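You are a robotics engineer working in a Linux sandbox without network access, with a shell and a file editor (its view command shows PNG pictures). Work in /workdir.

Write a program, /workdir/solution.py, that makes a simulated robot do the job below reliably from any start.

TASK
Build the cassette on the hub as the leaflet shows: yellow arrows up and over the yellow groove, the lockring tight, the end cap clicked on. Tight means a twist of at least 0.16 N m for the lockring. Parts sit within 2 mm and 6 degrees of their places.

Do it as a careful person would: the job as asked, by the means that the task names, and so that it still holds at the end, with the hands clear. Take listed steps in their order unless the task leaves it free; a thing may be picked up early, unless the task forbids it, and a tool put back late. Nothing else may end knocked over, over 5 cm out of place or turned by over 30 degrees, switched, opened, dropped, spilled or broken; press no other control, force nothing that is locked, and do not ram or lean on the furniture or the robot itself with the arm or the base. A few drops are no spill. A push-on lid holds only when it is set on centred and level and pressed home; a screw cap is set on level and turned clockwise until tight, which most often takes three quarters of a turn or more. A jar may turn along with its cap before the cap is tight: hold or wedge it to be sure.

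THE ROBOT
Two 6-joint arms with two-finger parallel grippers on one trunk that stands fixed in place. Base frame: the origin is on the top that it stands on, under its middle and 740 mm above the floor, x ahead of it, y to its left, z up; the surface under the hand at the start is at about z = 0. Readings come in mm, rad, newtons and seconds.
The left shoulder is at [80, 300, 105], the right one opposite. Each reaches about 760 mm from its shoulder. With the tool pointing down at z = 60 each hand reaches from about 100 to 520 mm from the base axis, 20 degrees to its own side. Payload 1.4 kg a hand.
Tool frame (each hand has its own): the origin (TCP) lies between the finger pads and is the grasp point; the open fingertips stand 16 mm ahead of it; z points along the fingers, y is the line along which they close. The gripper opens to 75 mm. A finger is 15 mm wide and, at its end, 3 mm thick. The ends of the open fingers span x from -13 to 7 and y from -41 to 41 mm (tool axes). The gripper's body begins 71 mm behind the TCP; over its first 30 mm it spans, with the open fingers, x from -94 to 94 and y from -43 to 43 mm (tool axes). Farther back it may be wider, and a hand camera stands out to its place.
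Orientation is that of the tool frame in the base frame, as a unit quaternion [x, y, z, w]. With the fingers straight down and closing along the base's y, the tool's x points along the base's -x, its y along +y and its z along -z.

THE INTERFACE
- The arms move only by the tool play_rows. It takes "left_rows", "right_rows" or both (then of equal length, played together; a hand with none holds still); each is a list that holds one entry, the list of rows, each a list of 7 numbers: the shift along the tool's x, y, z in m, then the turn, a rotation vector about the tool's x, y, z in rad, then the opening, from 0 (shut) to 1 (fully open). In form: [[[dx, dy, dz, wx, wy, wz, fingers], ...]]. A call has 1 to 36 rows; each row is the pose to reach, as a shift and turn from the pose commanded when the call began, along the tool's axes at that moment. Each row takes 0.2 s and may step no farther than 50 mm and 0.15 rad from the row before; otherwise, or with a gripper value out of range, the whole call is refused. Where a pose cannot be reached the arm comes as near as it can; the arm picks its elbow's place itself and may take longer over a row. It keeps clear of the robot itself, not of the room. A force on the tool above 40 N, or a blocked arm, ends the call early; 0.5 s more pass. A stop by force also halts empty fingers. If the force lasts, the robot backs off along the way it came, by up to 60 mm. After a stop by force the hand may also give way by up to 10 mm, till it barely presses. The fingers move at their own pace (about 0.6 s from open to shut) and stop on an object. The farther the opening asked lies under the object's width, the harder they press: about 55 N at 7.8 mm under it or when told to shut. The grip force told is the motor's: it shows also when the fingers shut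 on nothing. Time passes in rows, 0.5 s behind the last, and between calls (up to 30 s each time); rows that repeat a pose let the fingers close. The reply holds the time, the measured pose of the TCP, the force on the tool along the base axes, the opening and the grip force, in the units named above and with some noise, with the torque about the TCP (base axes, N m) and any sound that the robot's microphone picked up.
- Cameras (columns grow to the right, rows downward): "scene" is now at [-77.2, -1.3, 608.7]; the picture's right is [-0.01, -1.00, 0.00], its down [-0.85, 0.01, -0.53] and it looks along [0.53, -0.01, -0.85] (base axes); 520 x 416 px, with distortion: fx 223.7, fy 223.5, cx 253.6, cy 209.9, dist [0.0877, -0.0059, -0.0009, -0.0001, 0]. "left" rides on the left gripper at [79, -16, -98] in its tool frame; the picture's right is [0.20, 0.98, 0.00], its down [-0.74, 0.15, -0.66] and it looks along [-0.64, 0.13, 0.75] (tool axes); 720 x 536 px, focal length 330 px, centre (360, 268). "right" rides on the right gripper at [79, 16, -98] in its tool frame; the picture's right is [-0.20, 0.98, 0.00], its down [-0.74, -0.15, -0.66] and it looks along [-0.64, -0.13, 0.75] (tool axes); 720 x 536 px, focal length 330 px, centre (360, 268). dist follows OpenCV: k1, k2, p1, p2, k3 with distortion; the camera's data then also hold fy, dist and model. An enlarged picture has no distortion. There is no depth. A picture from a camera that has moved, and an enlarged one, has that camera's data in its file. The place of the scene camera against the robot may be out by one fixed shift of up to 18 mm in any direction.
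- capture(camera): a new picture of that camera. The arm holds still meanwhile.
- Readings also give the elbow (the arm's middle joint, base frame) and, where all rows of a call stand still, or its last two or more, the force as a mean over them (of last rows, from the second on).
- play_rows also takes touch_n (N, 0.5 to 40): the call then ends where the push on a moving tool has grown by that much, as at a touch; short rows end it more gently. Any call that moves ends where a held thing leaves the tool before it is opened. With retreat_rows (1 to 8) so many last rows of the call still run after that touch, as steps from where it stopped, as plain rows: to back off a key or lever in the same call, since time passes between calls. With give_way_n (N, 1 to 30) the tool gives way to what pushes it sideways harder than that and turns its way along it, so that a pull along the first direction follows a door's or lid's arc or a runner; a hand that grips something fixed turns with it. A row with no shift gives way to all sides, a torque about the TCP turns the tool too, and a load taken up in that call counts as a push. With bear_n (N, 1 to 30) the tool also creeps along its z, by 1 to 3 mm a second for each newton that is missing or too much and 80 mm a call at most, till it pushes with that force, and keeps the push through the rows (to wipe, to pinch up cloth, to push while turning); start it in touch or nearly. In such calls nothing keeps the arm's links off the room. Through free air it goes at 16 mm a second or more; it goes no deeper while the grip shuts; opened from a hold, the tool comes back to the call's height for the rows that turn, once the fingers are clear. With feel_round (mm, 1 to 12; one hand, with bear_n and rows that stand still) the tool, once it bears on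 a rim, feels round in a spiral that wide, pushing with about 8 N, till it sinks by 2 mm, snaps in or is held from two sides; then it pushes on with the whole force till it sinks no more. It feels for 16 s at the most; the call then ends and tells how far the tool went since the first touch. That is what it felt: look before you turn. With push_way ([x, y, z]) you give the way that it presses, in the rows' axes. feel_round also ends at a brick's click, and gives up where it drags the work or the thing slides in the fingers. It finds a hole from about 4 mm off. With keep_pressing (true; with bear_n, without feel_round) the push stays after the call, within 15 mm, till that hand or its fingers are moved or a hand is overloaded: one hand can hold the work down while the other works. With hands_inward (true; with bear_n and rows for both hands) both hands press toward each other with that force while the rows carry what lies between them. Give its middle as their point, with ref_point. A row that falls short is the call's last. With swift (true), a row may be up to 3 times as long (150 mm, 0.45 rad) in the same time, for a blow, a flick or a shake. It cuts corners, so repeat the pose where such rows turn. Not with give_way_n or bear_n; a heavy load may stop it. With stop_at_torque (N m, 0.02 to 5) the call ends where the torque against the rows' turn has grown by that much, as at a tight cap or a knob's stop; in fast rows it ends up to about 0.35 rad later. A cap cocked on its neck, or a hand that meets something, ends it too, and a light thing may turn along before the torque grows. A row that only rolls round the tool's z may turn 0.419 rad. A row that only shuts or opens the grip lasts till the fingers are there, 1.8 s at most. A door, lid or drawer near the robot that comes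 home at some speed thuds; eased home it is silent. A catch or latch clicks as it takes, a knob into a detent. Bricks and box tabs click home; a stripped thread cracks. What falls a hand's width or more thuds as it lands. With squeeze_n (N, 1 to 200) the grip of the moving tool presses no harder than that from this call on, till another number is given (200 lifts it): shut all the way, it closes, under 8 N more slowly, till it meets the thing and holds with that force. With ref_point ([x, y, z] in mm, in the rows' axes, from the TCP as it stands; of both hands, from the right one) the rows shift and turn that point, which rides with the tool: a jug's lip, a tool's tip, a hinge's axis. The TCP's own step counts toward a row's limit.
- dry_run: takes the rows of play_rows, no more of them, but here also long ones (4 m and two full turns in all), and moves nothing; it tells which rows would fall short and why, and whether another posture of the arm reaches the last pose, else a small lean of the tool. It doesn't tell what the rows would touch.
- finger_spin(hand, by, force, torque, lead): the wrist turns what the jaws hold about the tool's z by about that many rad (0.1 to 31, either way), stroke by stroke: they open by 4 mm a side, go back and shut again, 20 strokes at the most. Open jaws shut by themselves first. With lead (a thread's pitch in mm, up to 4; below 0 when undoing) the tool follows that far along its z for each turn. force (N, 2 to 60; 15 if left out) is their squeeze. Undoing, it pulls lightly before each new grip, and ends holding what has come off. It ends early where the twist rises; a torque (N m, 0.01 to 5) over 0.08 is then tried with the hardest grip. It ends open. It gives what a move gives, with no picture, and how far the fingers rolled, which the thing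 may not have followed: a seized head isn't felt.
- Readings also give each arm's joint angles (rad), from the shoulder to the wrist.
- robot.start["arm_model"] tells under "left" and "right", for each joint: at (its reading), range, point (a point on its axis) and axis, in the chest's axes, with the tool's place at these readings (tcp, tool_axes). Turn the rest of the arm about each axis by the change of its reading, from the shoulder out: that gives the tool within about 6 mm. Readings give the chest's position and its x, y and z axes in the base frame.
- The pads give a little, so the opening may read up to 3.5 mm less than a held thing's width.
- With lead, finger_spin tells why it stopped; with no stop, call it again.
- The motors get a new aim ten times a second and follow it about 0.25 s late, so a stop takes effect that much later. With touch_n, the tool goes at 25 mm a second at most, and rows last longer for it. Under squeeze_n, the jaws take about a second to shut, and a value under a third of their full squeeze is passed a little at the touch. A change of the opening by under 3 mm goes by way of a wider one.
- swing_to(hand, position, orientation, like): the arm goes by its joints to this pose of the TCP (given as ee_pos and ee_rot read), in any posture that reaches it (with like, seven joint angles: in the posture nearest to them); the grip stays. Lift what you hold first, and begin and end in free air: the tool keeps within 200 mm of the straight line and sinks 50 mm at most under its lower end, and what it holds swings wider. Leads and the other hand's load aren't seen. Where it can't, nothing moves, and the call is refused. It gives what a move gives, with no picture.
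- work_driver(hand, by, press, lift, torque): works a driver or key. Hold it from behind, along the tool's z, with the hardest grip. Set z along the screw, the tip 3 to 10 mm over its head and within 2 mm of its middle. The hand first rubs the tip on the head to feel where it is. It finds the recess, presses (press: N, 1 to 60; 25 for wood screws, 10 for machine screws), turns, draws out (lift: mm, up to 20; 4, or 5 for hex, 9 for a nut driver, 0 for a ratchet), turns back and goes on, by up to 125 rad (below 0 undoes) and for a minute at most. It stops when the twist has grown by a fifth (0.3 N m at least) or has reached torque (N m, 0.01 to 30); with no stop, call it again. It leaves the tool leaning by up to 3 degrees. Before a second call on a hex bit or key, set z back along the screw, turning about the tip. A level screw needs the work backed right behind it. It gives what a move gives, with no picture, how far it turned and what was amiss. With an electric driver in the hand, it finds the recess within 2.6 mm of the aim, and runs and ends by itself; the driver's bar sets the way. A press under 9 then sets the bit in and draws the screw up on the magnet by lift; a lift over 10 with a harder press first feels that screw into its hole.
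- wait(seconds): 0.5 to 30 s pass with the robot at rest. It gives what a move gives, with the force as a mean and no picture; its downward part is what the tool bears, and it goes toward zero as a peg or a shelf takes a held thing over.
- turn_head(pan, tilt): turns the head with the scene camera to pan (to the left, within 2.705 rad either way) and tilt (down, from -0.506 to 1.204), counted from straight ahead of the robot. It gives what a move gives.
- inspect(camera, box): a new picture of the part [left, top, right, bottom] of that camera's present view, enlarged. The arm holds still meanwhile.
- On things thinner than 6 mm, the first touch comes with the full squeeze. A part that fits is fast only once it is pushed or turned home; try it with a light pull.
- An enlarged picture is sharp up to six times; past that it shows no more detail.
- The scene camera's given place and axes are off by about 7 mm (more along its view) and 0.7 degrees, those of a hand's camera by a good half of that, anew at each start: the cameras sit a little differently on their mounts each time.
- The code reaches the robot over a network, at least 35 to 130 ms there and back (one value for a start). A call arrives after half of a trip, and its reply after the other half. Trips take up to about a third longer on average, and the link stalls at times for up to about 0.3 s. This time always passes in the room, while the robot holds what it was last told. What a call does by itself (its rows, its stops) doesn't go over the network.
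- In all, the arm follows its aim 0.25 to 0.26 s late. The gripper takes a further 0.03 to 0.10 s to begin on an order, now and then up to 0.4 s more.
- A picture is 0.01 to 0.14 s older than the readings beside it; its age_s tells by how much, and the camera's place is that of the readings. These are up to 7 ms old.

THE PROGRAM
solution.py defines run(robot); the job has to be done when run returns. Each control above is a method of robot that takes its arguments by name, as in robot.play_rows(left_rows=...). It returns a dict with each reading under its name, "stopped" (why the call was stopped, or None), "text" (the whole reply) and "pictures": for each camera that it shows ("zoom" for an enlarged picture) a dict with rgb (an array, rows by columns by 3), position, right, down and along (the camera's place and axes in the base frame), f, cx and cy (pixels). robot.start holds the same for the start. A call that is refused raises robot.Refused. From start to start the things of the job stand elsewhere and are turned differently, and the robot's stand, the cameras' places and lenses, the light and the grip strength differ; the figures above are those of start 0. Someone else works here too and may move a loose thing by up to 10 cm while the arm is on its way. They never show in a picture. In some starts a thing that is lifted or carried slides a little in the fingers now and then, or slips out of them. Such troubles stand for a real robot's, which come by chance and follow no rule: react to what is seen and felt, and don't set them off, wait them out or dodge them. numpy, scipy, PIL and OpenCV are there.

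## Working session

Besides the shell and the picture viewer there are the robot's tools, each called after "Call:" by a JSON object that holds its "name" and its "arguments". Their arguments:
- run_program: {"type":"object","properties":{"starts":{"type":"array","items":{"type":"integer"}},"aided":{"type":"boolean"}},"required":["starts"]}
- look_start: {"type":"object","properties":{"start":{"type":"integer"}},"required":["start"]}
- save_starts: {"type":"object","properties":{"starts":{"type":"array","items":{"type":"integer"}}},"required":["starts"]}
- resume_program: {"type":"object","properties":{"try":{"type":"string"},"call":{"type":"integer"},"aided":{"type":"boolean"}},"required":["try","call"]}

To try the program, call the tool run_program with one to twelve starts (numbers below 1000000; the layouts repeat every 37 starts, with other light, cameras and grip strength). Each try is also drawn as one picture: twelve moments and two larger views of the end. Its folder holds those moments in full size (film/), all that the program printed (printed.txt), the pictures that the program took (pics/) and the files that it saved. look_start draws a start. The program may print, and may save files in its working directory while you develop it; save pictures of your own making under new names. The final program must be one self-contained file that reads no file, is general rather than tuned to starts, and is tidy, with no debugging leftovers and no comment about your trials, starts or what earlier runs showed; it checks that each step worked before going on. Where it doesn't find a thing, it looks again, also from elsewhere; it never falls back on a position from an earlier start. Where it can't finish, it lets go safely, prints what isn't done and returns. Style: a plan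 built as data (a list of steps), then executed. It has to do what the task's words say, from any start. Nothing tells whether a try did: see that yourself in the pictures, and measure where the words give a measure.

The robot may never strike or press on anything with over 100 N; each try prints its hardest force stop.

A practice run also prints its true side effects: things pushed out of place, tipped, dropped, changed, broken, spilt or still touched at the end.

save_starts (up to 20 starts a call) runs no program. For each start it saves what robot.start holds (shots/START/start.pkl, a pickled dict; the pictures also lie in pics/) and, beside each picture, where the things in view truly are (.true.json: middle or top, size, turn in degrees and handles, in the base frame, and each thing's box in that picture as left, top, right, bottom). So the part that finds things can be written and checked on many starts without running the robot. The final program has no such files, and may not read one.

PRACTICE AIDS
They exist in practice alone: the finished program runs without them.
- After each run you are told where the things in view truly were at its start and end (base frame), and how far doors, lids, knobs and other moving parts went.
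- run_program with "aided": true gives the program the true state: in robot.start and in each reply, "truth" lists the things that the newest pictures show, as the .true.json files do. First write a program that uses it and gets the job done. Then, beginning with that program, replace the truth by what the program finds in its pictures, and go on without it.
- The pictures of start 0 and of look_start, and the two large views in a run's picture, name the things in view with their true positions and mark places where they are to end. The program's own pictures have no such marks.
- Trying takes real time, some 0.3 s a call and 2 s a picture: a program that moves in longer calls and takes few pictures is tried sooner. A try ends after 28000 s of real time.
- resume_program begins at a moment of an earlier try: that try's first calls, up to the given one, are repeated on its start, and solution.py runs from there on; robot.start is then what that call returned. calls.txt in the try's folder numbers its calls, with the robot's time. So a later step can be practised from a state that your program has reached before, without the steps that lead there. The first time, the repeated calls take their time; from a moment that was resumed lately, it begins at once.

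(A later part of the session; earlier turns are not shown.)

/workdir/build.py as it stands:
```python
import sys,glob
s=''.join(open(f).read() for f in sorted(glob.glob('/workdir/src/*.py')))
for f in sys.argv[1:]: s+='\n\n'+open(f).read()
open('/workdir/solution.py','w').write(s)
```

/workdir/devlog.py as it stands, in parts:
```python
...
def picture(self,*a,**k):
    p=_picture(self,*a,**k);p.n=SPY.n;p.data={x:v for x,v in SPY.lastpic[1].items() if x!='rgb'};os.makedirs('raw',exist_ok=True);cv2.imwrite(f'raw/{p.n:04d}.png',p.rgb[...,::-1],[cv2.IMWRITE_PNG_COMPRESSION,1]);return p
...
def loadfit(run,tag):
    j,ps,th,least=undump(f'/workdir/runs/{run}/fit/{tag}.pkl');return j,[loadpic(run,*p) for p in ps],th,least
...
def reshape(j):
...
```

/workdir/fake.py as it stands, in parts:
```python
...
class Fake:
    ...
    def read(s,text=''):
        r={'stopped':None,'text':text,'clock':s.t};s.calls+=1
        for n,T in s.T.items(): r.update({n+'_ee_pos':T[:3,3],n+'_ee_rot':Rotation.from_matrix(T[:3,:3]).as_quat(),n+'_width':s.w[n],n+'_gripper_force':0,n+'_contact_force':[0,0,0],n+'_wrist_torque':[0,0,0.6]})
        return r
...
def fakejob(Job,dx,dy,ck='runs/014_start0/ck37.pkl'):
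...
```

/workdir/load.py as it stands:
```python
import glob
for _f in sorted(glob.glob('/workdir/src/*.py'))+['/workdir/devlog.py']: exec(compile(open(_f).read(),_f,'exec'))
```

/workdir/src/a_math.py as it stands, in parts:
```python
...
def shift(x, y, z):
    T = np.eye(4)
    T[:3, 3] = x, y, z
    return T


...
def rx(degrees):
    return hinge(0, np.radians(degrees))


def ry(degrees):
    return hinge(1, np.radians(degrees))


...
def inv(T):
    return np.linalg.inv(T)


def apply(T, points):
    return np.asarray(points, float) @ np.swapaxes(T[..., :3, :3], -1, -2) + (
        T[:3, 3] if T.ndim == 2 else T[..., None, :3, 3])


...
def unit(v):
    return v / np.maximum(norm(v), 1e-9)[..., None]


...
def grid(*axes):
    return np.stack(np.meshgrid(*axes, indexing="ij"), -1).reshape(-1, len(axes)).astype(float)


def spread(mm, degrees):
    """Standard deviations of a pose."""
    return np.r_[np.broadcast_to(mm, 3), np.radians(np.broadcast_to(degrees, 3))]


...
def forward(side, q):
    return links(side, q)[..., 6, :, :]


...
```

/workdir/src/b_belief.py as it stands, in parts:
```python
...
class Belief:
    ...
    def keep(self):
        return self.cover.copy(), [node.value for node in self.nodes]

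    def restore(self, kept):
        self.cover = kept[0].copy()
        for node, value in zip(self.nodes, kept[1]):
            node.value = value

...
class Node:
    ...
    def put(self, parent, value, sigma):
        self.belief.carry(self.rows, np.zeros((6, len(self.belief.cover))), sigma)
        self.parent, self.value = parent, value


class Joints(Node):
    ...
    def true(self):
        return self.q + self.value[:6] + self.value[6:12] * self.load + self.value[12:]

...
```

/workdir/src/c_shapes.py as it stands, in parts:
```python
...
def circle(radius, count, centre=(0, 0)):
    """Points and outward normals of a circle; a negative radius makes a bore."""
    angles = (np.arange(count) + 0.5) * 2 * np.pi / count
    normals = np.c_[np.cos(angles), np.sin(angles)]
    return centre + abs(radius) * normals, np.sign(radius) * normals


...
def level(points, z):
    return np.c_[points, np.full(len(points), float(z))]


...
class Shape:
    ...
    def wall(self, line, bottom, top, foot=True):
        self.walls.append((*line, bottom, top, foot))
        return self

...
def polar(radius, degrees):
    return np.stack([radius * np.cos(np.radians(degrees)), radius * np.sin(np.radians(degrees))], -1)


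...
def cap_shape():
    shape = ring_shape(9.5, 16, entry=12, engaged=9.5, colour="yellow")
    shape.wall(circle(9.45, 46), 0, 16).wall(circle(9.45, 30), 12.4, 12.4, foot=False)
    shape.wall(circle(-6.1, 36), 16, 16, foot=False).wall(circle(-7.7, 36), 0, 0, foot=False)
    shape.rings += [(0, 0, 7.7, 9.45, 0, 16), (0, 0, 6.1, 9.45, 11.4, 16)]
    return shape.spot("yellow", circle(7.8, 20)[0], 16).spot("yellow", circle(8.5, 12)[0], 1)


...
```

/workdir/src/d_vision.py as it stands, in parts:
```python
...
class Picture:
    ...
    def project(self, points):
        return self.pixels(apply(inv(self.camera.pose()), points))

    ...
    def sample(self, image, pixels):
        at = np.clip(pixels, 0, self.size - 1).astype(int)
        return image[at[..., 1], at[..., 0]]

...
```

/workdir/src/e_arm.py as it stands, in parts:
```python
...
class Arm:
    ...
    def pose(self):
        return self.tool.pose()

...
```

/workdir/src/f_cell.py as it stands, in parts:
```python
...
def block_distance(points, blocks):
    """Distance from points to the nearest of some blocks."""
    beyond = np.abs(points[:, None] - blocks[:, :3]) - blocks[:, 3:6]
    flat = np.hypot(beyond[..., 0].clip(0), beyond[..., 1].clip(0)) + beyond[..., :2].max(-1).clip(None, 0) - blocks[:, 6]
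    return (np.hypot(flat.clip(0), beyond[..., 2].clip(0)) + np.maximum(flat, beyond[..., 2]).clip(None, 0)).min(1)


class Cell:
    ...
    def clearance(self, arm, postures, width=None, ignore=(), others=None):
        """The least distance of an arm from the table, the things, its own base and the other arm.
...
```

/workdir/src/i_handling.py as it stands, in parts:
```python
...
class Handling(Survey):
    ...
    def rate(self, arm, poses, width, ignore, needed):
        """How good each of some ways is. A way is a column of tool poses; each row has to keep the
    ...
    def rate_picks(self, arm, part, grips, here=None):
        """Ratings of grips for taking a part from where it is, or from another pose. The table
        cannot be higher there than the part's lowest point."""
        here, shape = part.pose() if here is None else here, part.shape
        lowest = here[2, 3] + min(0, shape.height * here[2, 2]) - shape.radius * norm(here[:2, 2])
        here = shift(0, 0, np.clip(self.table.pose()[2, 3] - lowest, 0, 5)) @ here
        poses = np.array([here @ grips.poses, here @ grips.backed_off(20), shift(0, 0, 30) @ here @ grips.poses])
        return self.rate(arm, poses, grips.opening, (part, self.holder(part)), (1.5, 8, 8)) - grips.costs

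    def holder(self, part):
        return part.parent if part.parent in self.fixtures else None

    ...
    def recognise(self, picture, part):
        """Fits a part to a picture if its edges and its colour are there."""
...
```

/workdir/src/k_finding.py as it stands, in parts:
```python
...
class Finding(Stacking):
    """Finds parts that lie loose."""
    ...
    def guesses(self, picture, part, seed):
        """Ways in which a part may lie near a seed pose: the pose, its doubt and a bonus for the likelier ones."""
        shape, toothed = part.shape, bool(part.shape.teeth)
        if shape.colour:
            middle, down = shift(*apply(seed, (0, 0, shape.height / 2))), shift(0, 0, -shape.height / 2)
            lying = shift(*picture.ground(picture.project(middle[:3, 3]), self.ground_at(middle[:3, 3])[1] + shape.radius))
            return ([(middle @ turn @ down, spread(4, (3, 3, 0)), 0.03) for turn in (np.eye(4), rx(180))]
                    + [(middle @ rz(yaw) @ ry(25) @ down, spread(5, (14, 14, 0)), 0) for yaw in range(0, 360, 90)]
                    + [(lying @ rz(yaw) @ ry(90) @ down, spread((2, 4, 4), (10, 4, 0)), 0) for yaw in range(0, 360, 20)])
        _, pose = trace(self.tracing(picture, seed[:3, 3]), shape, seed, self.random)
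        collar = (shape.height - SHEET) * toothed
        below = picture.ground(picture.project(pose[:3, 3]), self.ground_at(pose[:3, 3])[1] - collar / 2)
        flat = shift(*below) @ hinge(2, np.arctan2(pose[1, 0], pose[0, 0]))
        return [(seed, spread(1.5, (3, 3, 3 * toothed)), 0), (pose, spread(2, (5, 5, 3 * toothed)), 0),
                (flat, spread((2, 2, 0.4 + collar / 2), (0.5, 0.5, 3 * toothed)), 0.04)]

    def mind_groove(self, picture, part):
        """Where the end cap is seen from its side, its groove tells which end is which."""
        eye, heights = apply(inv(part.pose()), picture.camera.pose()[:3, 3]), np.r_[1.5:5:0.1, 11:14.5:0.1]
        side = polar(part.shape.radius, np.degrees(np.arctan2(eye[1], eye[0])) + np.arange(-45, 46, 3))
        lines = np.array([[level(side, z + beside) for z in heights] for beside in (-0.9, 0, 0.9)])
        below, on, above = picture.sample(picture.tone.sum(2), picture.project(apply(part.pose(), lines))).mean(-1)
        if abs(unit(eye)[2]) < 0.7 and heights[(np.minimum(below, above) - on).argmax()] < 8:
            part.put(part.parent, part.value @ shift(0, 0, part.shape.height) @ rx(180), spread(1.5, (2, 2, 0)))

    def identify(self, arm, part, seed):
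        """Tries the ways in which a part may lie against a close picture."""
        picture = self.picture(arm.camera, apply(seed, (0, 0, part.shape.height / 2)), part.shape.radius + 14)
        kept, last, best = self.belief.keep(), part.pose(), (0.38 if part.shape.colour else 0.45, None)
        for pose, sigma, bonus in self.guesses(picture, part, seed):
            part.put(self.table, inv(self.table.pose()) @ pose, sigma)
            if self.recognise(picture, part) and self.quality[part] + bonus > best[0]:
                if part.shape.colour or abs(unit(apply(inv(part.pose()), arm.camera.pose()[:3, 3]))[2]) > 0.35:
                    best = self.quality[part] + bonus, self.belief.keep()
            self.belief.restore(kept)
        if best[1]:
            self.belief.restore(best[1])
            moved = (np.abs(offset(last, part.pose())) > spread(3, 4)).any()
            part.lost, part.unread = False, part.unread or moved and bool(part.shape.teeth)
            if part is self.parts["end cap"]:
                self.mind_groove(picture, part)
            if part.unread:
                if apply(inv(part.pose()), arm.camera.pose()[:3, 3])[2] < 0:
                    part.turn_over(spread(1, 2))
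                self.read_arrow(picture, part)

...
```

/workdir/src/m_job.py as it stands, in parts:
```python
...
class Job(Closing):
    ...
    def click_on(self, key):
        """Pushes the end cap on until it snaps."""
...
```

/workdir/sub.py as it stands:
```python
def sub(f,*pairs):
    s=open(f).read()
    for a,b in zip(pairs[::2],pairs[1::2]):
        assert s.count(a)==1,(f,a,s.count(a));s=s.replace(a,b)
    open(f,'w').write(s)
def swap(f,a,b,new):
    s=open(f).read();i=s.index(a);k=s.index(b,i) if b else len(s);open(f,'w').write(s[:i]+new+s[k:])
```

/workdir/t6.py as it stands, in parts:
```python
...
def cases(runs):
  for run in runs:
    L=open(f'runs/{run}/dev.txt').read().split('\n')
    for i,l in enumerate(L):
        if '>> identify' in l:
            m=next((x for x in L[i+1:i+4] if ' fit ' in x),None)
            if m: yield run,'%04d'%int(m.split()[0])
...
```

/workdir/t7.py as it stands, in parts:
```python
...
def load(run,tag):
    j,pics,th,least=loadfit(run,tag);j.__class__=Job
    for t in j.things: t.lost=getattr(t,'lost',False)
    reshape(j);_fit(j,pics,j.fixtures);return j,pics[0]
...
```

View /tmp/m.png

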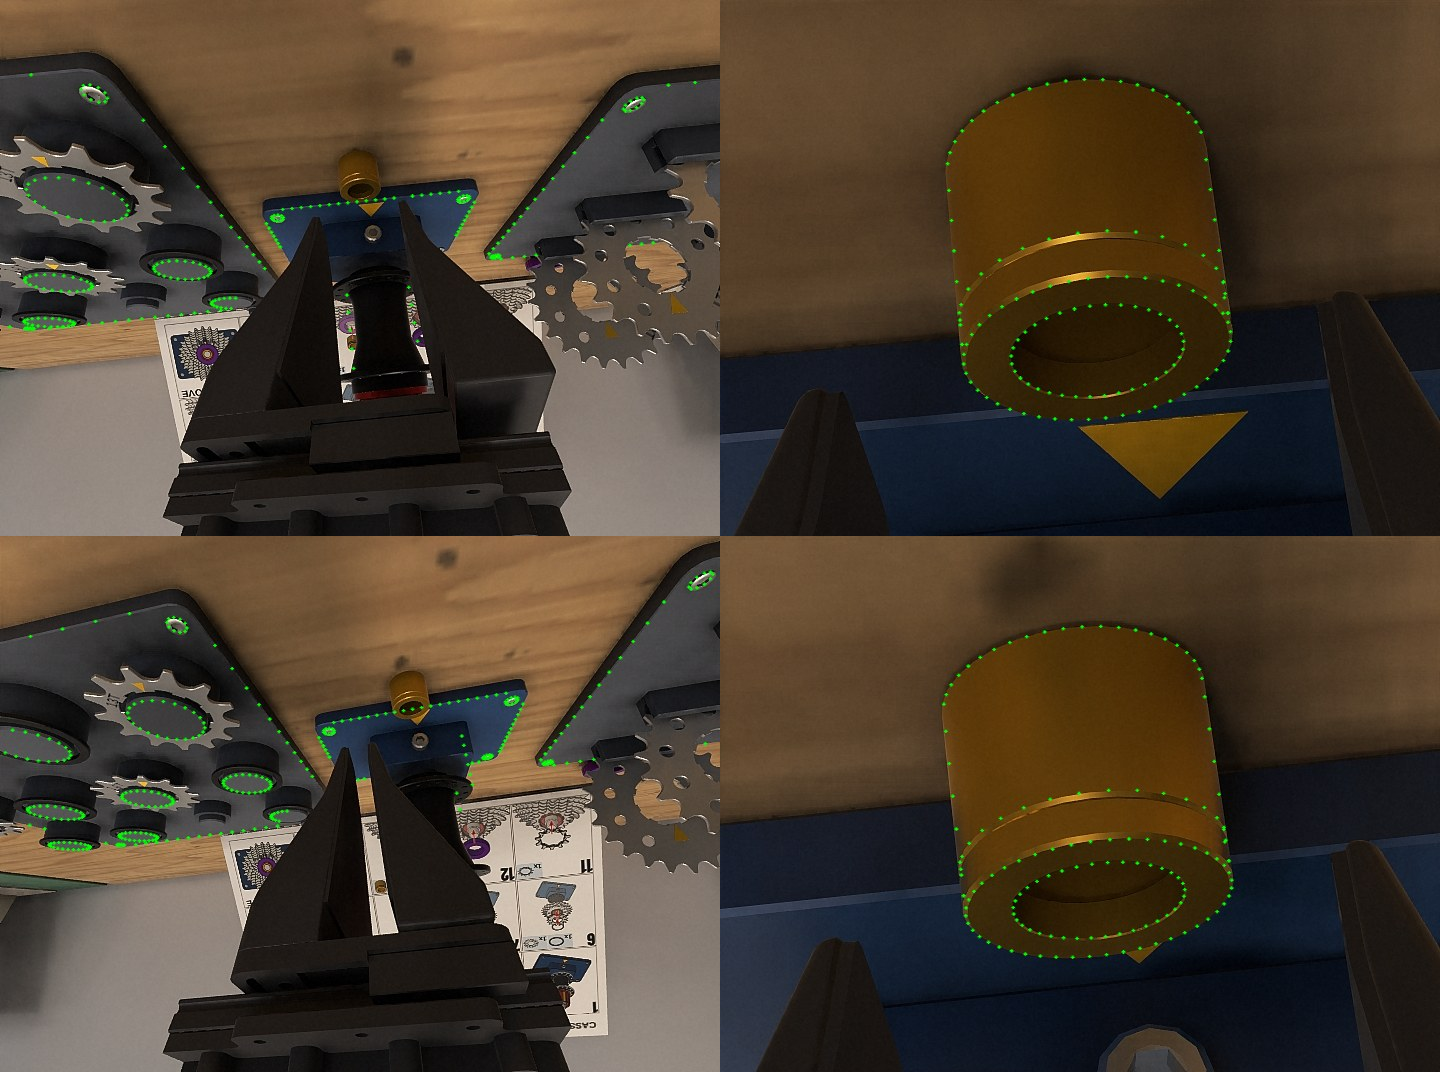

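```bash
cd /workdir; cat > /tmp/c.py <<'EOF'
exec(open('load.py').read())
for tag,calls in (('0059',(60,61,63)),('0086',(87,88,90))):
    j=loadfit('027_start44',tag)[0];j.__class__=Job;a=j.right
    L={l[0]:l for l in pickle.load(open('runs/027_start44/lag.pkl','rb'))}
    for n in calls:
        q=L[n][5]+(a.tool.true()-a.tool.q);T=forward(1,q)
        pts=grid(np.arange(-94,8,2.),np.arange(-43,44,2.),np.arange(-101,-70,3.))
        for t in (j.stand,j.hub):
            d=block_distance(apply(inv(t.pose()),apply(T,pts)),np.array(t.shape.bulk));k=d.argmin()
            print(n,t.name,'%.1f'%d[k],pts[k],apply(inv(j.stand.pose()),apply(T,pts[k])),end=' | ')
        print('model',j.clearance(a,q[None],32,(j.parts['end cap'],),[]),T[:3,2])
EOF
python /tmp/c.py
```

```text
60 hub 25.8 [-80.  -5. -71.] [-33.23  -5.92 124.98] | 60 freehub 4.2 [-94.  -5. -71.] [-20.78  -3.98 131.09] | model [8.16] [ 0.43  0.07 -0.9 ]
61 hub 23.2 [-82.  -5. -71.] [-31.27  -5.1  123.1 ] | 61 freehub 3.8 [-94.  -5. -71.] [-20.51  -3.57 128.18] | model [7.82] [ 0.42  0.07 -0.91]
63 hub 22.3 [-82.  -5. -71.] [-30.76  -5.2  122.29] | 63 freehub 3.3 [-94.  -5. -71.] [-20.01  -3.59 127.37] | model [7.34] [ 0.42  0.07 -0.91]
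87 hub 28.5 [-76.  -5. -71.] [-37.13  -5.59 125.93] | 87 freehub 5.6 [-94.  -5. -71.] [-22.36  -3.03 135.89] | model [7.5] [ 0.54  0.1  -0.83]
88 hub 27.4 [-76.  -5. -71.] [-36.63  -5.57 124.9 ] | 88 freehub 5.0 [-94.  -5. -71.] [-21.73  -3.24 134.73] | model [7.21] [ 0.54  0.09 -0.84]
90 hub 26.7 [-76.  -5. -71.] [-36.69  -5.55 124.01] | 90 freehub 5.0 [-94.  -5. -71.] [-21.77  -3.1  133.78] | model [6.94] [ 0.53  0.09 -0.84]
```

```bash
cd /workdir; cat > /tmp/e.py <<'EOF'
exec(open('sub.py').read())
sub('src/c_shapes.py','''    shape.wall(circle(9.45, 46), 0, 16).wall(circle(9.45, 30), 12.4, 12.4, foot=False)
''','''    shape.wall(circle(9.45, 46), 0, 16)
''')
sub('src/k_finding.py','np.r_[1.5:5:0.1, 11:14.5:0.1]','np.r_[2.3:4:0.1, 12:13.7:0.1]','heights[(np.minimum(below, above) - on).argmax()] < 8','heights[np.abs(below + above - 2 * on).argmax()] < 8','spread((2, 4, 4), (10, 4, 0))','spread((3, 4, 4), (10, 4, 0))')
sub('src/i_handling.py','''        return self.rate(arm, poses, grips.opening, (part, self.holder(part)), (1.5, 8, 8)) - grips.costs
''','''        rating = self.rate(arm, poses, grips.opening, (part, self.holder(part)), (1.5, 8, 8)) - grips.costs
        if not grips.pinch:
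            swayed = np.array([poses[0] @ ry(tilt) for tilt in (-5, 5)])
            rating -= 0.3 * np.isinf(self.rate(arm, swayed, grips.opening, (part, self.holder(part)), (0, 0)))
        return rating
''')
EOF
python /tmp/e.py; cat > t10.py <<'EOF'
# identify() offline on all cap views of some runs
exec(open('t6.py').read().split("if __name__")[0])
Finding.identify=_identify
for run,tag in cases(sys.argv[1:]):
    j,pics,th,least=loadfit(run,tag);j.__class__=Job;part=th[0];p=pics[0]
    if part.name!='end cap': continue
    for t in j.things: t.lost=getattr(t,'lost',False)
    reshape(j);j.picture=lambda *a:p;part.lost=True;qs=[]
    arm=next(a for a in j.arms if a.camera is p.camera)
    def rec(pic,pt,r=j.recognise): ok=r(pic,pt);qs.append(j.quality[pt]);return ok
    j.recognise=rec
    def mg(pic,pt,m=j.mind_groove):
        z=pt.pose()[:3,2];c=abs(unit(apply(inv(pt.pose()),pic.camera.pose()[:3,3]))[2]);m(pic,pt);print('cos %.2f'%c,'FLIP' if z@pt.pose()[:3,2]<0 else '',end=' ')
    j.mind_groove=mg
    j.identify(arm,part,shift(*part.pose()[:3,3]))
    print(run,tag,'up%.2f dn%.2f best%.2f'%(qs[0],qs[1],max(qs)),'lost' if part.lost else (part.pose()[:3,3].round(1),part.pose()[:3,2]),flush=True)
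EOF
timeout 570 python t10.py $(cd runs; ls -d 027_* 019_*) | grep -v "lost"
```

```text
cos 0.28  019_start10 0051 up0.16 dn0.17 best0.46 (array([444. , 215.3,   9.7]), array([ 1.  , -0.06, -0.02]))
cos 0.94  019_start12 0052 up0.58 dn0.42 best0.58 (array([ 359.9, -162.7,   -0.2]), array([0., 0., 1.]))
cos 0.84  019_start14 0051 up0.46 dn0.49 best0.49 (array([253.8,  32.1,  17.2]), array([ 0.01,  0.01, -1.  ]))
cos 0.94  019_start16 0056 up0.63 dn0.47 best0.63 (array([ 342.8, -443. ,    0.7]), array([-0.01,  0.  ,  1.  ]))
cos 0.96  019_start20 0052 up0.56 dn0.39 best0.56 (array([456.2,  49.6,   0.1]), array([ 0., -0.,  1.]))
cos 0.95  019_start28 0052 up0.53 dn0.42 best0.53 (array([ 188.4, -226.5,    0.8]), array([ 0., -0.,  1.]))
cos 0.74  019_start30 0051 up0.40 dn0.26 best0.57 (array([304.8, -32.2,  12.4]), array([-0.99, -0.12,  0.01]))
cos 0.94  019_start31 0063 up0.67 dn0.50 best0.67 (array([ 440.7, -254.8,    6.7]), array([-0.01,  0.  ,  1.  ]))
cos 0.77  019_start7 0053 up0.61 dn0.56 best0.61 (array([ 240.4, -383.2,    1.5]), array([-0.02,  0.  ,  1.  ]))
cos 0.97  019_start9 0051 up0.59 dn0.43 best0.59 (array([417.3,  -1.8,   1.9]), array([-0.01, -0.01,  1.  ]))
cos 0.83  027_start44 0054 up0.61 dn0.47 best0.61 (array([ 238.7, -385.1,    0.3]), array([-0.01,  0.  ,  1.  ]))
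cos 0.63  027_start44 0081 up0.60 dn0.52 best0.60 (array([ 247.6, -383. ,    0.8]), array([-0.01, -0.  ,  1.  ]))
cos 0.00  027_start47 0070 up0.15 dn0.19 best0.65 (array([442.3, 215.1,  11. ]), array([ 1.  , -0.05, -0.01]))
cos 0.32 FLIP 027_start47 0821 up0.16 dn0.18 best0.42 (array([440.5, 214.3,   7.7]), array([ 1.  , -0.05,  0.03]))
cos 0.28  027_start47 0824 up0.18 dn0.18 best0.46 (array([441.6, 213.7,   6.1]), array([ 1.  , -0.05, -0.04]))
cos 0.22 FLIP 027_start47 0827 up0.19 dn0.17 best0.51 (array([441.5, 214. ,   3.6]), array([ 1.  , -0.05, -0.02]))
cos 0.29  027_start47 0830 up0.17 dn0.19 best0.42 (array([441.7, 214.2,   5.8]), array([ 1.  , -0.04, -0.04]))
cos 0.77  027_start51 0074 up0.39 dn0.43 best0.43 (array([254.5,  33.8,  16.1]), array([ 0.01,  0.02, -1.  ]))
cos 0.98  027_start53 0055 up0.56 dn0.39 best0.56 (array([ 343.5, -440.4,   -1.5]), array([ 0.  , -0.01,  1.  ]))
cos 0.88  027_start59 0070 up0.60 dn0.44 best0.60 (array([ 223.8, -303.6,   -0. ]), array([0.  , 0.01, 1.  ]))
cos 0.74  027_start67 0053 up0.25 dn0.30 best0.56 (array([305.6, -32.1,  11.8]), array([-0.99, -0.12, -0.01]))
```

```bash
cd /workdir
cat > t12.py <<'EOF'
exec(open('t6.py').read().split("if __name__")[0])
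for run,tag in cases(sys.argv[1:]):
    j,pics,th,least=loadfit(run,tag);j.__class__=Job;part=th[0];picture=pics[0]
    if part.name!='end cap': continue
    for t in j.things: t.lost=getattr(t,'lost',False)
    reshape(j);seed=shift(*part.pose()[:3,3]);kept=j.belief.keep();o=''
    for pose,sigma,b in j.guesses(picture,part,seed)[:2]:
        part.put(j.table,inv(j.table.pose())@pose,sigma)
        if j.recognise(picture,part):
            eye, heights = apply(inv(part.pose()), picture.camera.pose()[:3, 3]), np.r_[2.3:4:0.1, 12:13.7:0.1]
            side = polar(part.shape.radius, np.degrees(np.arctan2(eye[1], eye[0])) + np.arange(-45, 46, 3))
            lines = np.array([[level(side, z + beside) for z in heights] for beside in (-0.9, 0, 0.9)])
            below, on, above = picture.sample(picture.tone.sum(2), picture.project(apply(part.pose(), lines))).mean(-1)
            d=np.abs(below + above - 2 * on);o+=' | q%.2f cos%.2f foot %.1f top %.1f'%(j.quality[part],unit(eye)[2],d[heights<8].max(),d[heights>8].max())
        j.belief.restore(kept)
    if o: print(run,tag,o,flush=True)
EOF
timeout 500 python t12.py $(cd runs; ls -d 027_* 019_*)
```

```text
019_start12 0052  | q0.58 cos0.94 foot 0.1 top 0.9 | q0.42 cos-0.92 foot 1.0 top 0.0
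019_start14 0051  | q0.46 cos0.86 foot 12.0 top 0.0 | q0.49 cos-0.84 foot 0.0 top 11.6
019_start16 0056  | q0.63 cos0.94 foot 0.1 top 3.4 | q0.47 cos-0.94 foot 3.4 top 0.1
019_start20 0052  | q0.56 cos0.96 foot 0.3 top 0.2 | q0.39 cos-0.98 foot 0.2 top 0.0
019_start28 0052  | q0.53 cos0.95 foot 0.1 top 0.6 | q0.42 cos-0.94 foot 0.7 top 0.0
019_start30 0051  | q0.40 cos0.74 foot 0.1 top 1.3
019_start31 0063  | q0.67 cos0.94 foot 0.2 top 8.9 | q0.50 cos-0.93 foot 8.9 top 0.2
019_start7 0053  | q0.61 cos0.77 foot 0.2 top 9.2 | q0.56 cos-0.73 foot 9.1 top 0.2
019_start9 0051  | q0.59 cos0.97 foot 0.5 top 0.2 | q0.43 cos-0.99 foot 0.5 top 0.1
027_start44 0054  | q0.61 cos0.83 foot 0.2 top 10.0 | q0.47 cos-0.80 foot 9.9 top 0.1
027_start44 0081  | q0.60 cos0.63 foot 0.2 top 15.0 | q0.52 cos-0.58 foot 15.0 top 0.2
027_start51 0074  | q0.39 cos0.82 foot 13.3 top 0.1 | q0.43 cos-0.77 foot 0.1 top 13.4
027_start53 0055  | q0.56 cos0.98 foot 0.1 top 1.2 | q0.39 cos-0.99 foot 0.2 top 0.0
027_start59 0070  | q0.60 cos0.88 foot 0.2 top 3.0 | q0.44 cos-0.85 foot 2.9 top 0.1
```

```bash
cd /workdir; cat > /tmp/e.py <<'EOF'
exec(open('sub.py').read())
swap('src/k_finding.py','    def mind_groove(','    def identify(','''    def mind_groove(self, picture, part):
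        """The groove round the end cap is near its top. If it shows near the foot, the cap lies the other way round."""
        eye, heights = apply(inv(part.pose()), picture.camera.pose()[:3, 3]), np.arange(2.3, 4, 0.1)
        side = polar(part.shape.radius, np.degrees(np.arctan2(eye[1], eye[0])) + np.arange(-45, 46, 3))
        lines = np.array([[[level(side, z + beside) for z in end] for end in (heights, 16 - heights)] for beside in (-0.9, 0, 0.9)])
        below, on, above = picture.sample(picture.tone.sum(2), picture.project(apply(part.pose(), lines))).mean(-1)
        foot, top = np.abs(below + above - 2 * on).max(1)
        if foot > 2 * top + 0.8:
            part.put(part.parent, part.value @ shift(0, 0, part.shape.height) @ rx(180), spread(1.5, (2, 2, 0)))
            self.recognise(picture, part)

''')
EOF
python /tmp/e.py; timeout 200 python t10.py 027_start47 027_start51 027_start67 | grep -v lost; cat > f7.py <<'EOF'
exec(open('f1.py').read().split("if __name__")[0])
j,f=fakejob(Job,0,0,'runs/027_start47/ck818.pkl');part=j.parts['end cap'];part.lost=False;t=time.time()
j.click_on('end cap');print('ok',round(f.t),round(time.time()-t))
EOF
timeout 200 python f7.py; grep ">>" /tmp/fake.txt | head -20
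```

```text
cos 0.00  027_start47 0070 up0.15 dn0.19 best0.65 (array([442.3, 215.1,  11. ]), array([ 1.  , -0.05, -0.01]))
cos 0.32 FLIP 027_start47 0821 up0.16 dn0.18 best0.42 (array([440.3, 214.3,   8.3]), array([ 1.  , -0.06,  0.02]))
cos 0.28  027_start47 0824 up0.18 dn0.18 best0.46 (array([441.6, 213.7,   6.1]), array([ 1.  , -0.05, -0.04]))
cos 0.22 FLIP 027_start47 0827 up0.19 dn0.17 best0.51 (array([441.3, 214. ,   4.4]), array([ 1.  , -0.04, -0.03]))
cos 0.29  027_start47 0830 up0.17 dn0.19 best0.42 (array([441.7, 214.2,   5.8]), array([ 1.  , -0.04, -0.04]))
cos 0.77  027_start51 0074 up0.39 dn0.43 best0.43 (array([254.5,  33.8,  16.1]), array([ 0.01,  0.02, -1.  ]))
cos 0.74  027_start67 0053 up0.25 dn0.30 best0.56 (array([305.6, -32.1,  11.8]), array([-0.99, -0.12, -0.01]))
ok 28 2
0 >> lies_on_hub end cap t 0
0 >> take left end cap  t 0
5 >> bring left end cap t 10.5
7 >> thread left end cap t 19.6
9 >> push_home left t 23.600000000000005
```

```bash
cd /workdir; timeout 560 python f1.py 0 3 6 2>&1 | tail -12 | cut -c1-250
```

```text
287 screw_on 'P' object has no attribute 'colour' lies_on_hub/find/examine/candidates/blobs
  File "/workdir/src/k_finding.py", line 57, in candidates
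    return self.blobs(picture, part) if part.shape.colour else self.rings(picture, part)
           ~~~~~~~~~~^^^^^^^^^^^^^^^
  File "/workdir/src/k_finding.py", line 22, in blobs
    mask = cv2.morphologyEx((picture.colour(shape.colour) > 0.5).astype(np.uint8), cv2.MORPH_CLOSE, np.ones((3, 3)))
                             ^^^^^^^^^^^^^^
AttributeError: 'P' object has no attribute 'colour'

GAVE UP ('screw_on', 'lockring')
-150 -350 ('screw_on', 'lockring') sim 734 calls 287 pics 209 real 88
```

```bash
cd /workdir; cat f1.py; grep -n "TROUBLE\|=====" /tmp/fake.txt | tail -32 | cut -c1-200
```

```text
exec(open('fake.py').read())
ck=lambda j:None
_route=Cell.route
def route(self,arm,goal,width,ignore=()):
    t=time.time()
    try: r=_route(self,arm,goal,width,ignore)
    except Trouble:
        e=np.array([arm.tool.true(),goal]);print('  NOROUTE',arm.name,[f.name for f in traceback.extract_stack()[1:-1] if f.name!='g'],e.round(2).tolist(),forward(arm.side,e)[:,:3,3].round().tolist(),self.clearance(arm,e,width,ignore),self.clearance(arm,e,width,ignore,[]),'other',self.other(arm).tool.q,round(time.time()-t,1));raise
    if time.time()-t>2: print('  slow route',arm.name,round(time.time()-t,1))
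    return r
Cell.route=route
_leave=Closing.leave
Closing.leave=lambda s,arm,part,h:_leave(s,arm,part,RING_SEAT if part.shape.threaded and SPY.r.strokes>2 else h)
if __name__=='__main__':
  for dx,dy in [SHIFTS[int(a)] for a in sys.argv[1:]] or SHIFTS:
    j,f=fakejob(Job,dx,dy);t=time.time()
    for k,(post,yaw) in ON_TRAY.items(): j.parts[k].value=shift(*post,24)@rz(yaw);j.parts[k].unread=True
    for k,p in(('lockring',(220,-100)),('end cap',(200,-180))): j.parts[k].put(j.table,shift(*p,0) if dy==0 else shift(p[0]+dx*.2,p[1]*.5-60,0),spread(1,0));j.parts[k].lost=False
    j.at=('read_arrows','14','13','12','11');go_on(j)
    print(dx,dy,j.at,'sim',round(f.t),'calls',f.calls,'pics',f.npic,'real',round(time.time()-t),flush=True)
1497:241 ===== mount s7 t 609.4999999999997
1534:254 ===== mount 13 t 633.9999999999992
1569:266 ===== mount 12 t 658.2999999999989
1604:278 ===== mount 11 t 682.3999999999986
1639:290 ===== screw_on lockring t 705.6999999999982
1766:344 ===== click_on end cap t 832.8999999999968
1801:357 ===== stand_clear t 863.9999999999964
1806:0 ===== read_arrows 14 13 12 11 t 0
1811:2 ===== read_arrows 25 23 21 19 17 15 t 8.6
1812:2 ===== mount 25 t 8.6
1869:24 ===== mount s1 t 74.69999999999997
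1906:37 ===== mount 23 t 101.39999999999996
1964:60 ===== mount s2 t 168.20000000000013
2001:73 ===== mount 21 t 195.10000000000022
2059:96 ===== mount s3 t 260.50000000000045
2096:109 ===== mount 19 t 287.20000000000056
2153:131 ===== mount s4 t 349.40000000000066
2191:145 ===== mount 17 t 383.9000000000007
2248:167 ===== mount s5 t 444.70000000000084
2285:180 ===== mount 15 t 474.2000000000009
2345:204 ===== mount s6 t 543.8000000000006
2383:218 ===== mount 14 t 577.1000000000001
2422:232 ===== mount s7 t 616.3999999999996
2459:245 ===== mount 13 t 641.6999999999992
2496:258 ===== mount 12 t 667.1999999999988
2531:270 ===== mount 11 t 692.2999999999982
2566:282 ===== screw_on lockring t 716.9999999999978
2570:282 TROUBLE screw_on the lockring is out of reach ['thread_on', 'pick_up', 'stand_up']
2579:284 TROUBLE screw_on 'P' object has no attribute 'colour' ['lies_on_hub', 'find', 'examine', 'candidates', 'blobs']
2587:285 TROUBLE screw_on 'P' object has no attribute 'colour' ['lies_on_hub', 'find', 'examine', 'candidates', 'blobs']
2595:286 TROUBLE screw_on 'P' object has no attribute 'colour' ['lies_on_hub', 'find', 'examine', 'candidates', 'blobs']
2603:287 TROUBLE screw_on 'P' object has no attribute 'colour' ['lies_on_hub', 'find', 'examine', 'candidates', 'blobs']
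```

```bash
cd /workdir; python build.py devlog.py; python -c "import ast;ast.parse(open('solution.py').read())"; cp -r src old/src_029
```

```text
(no output)
```

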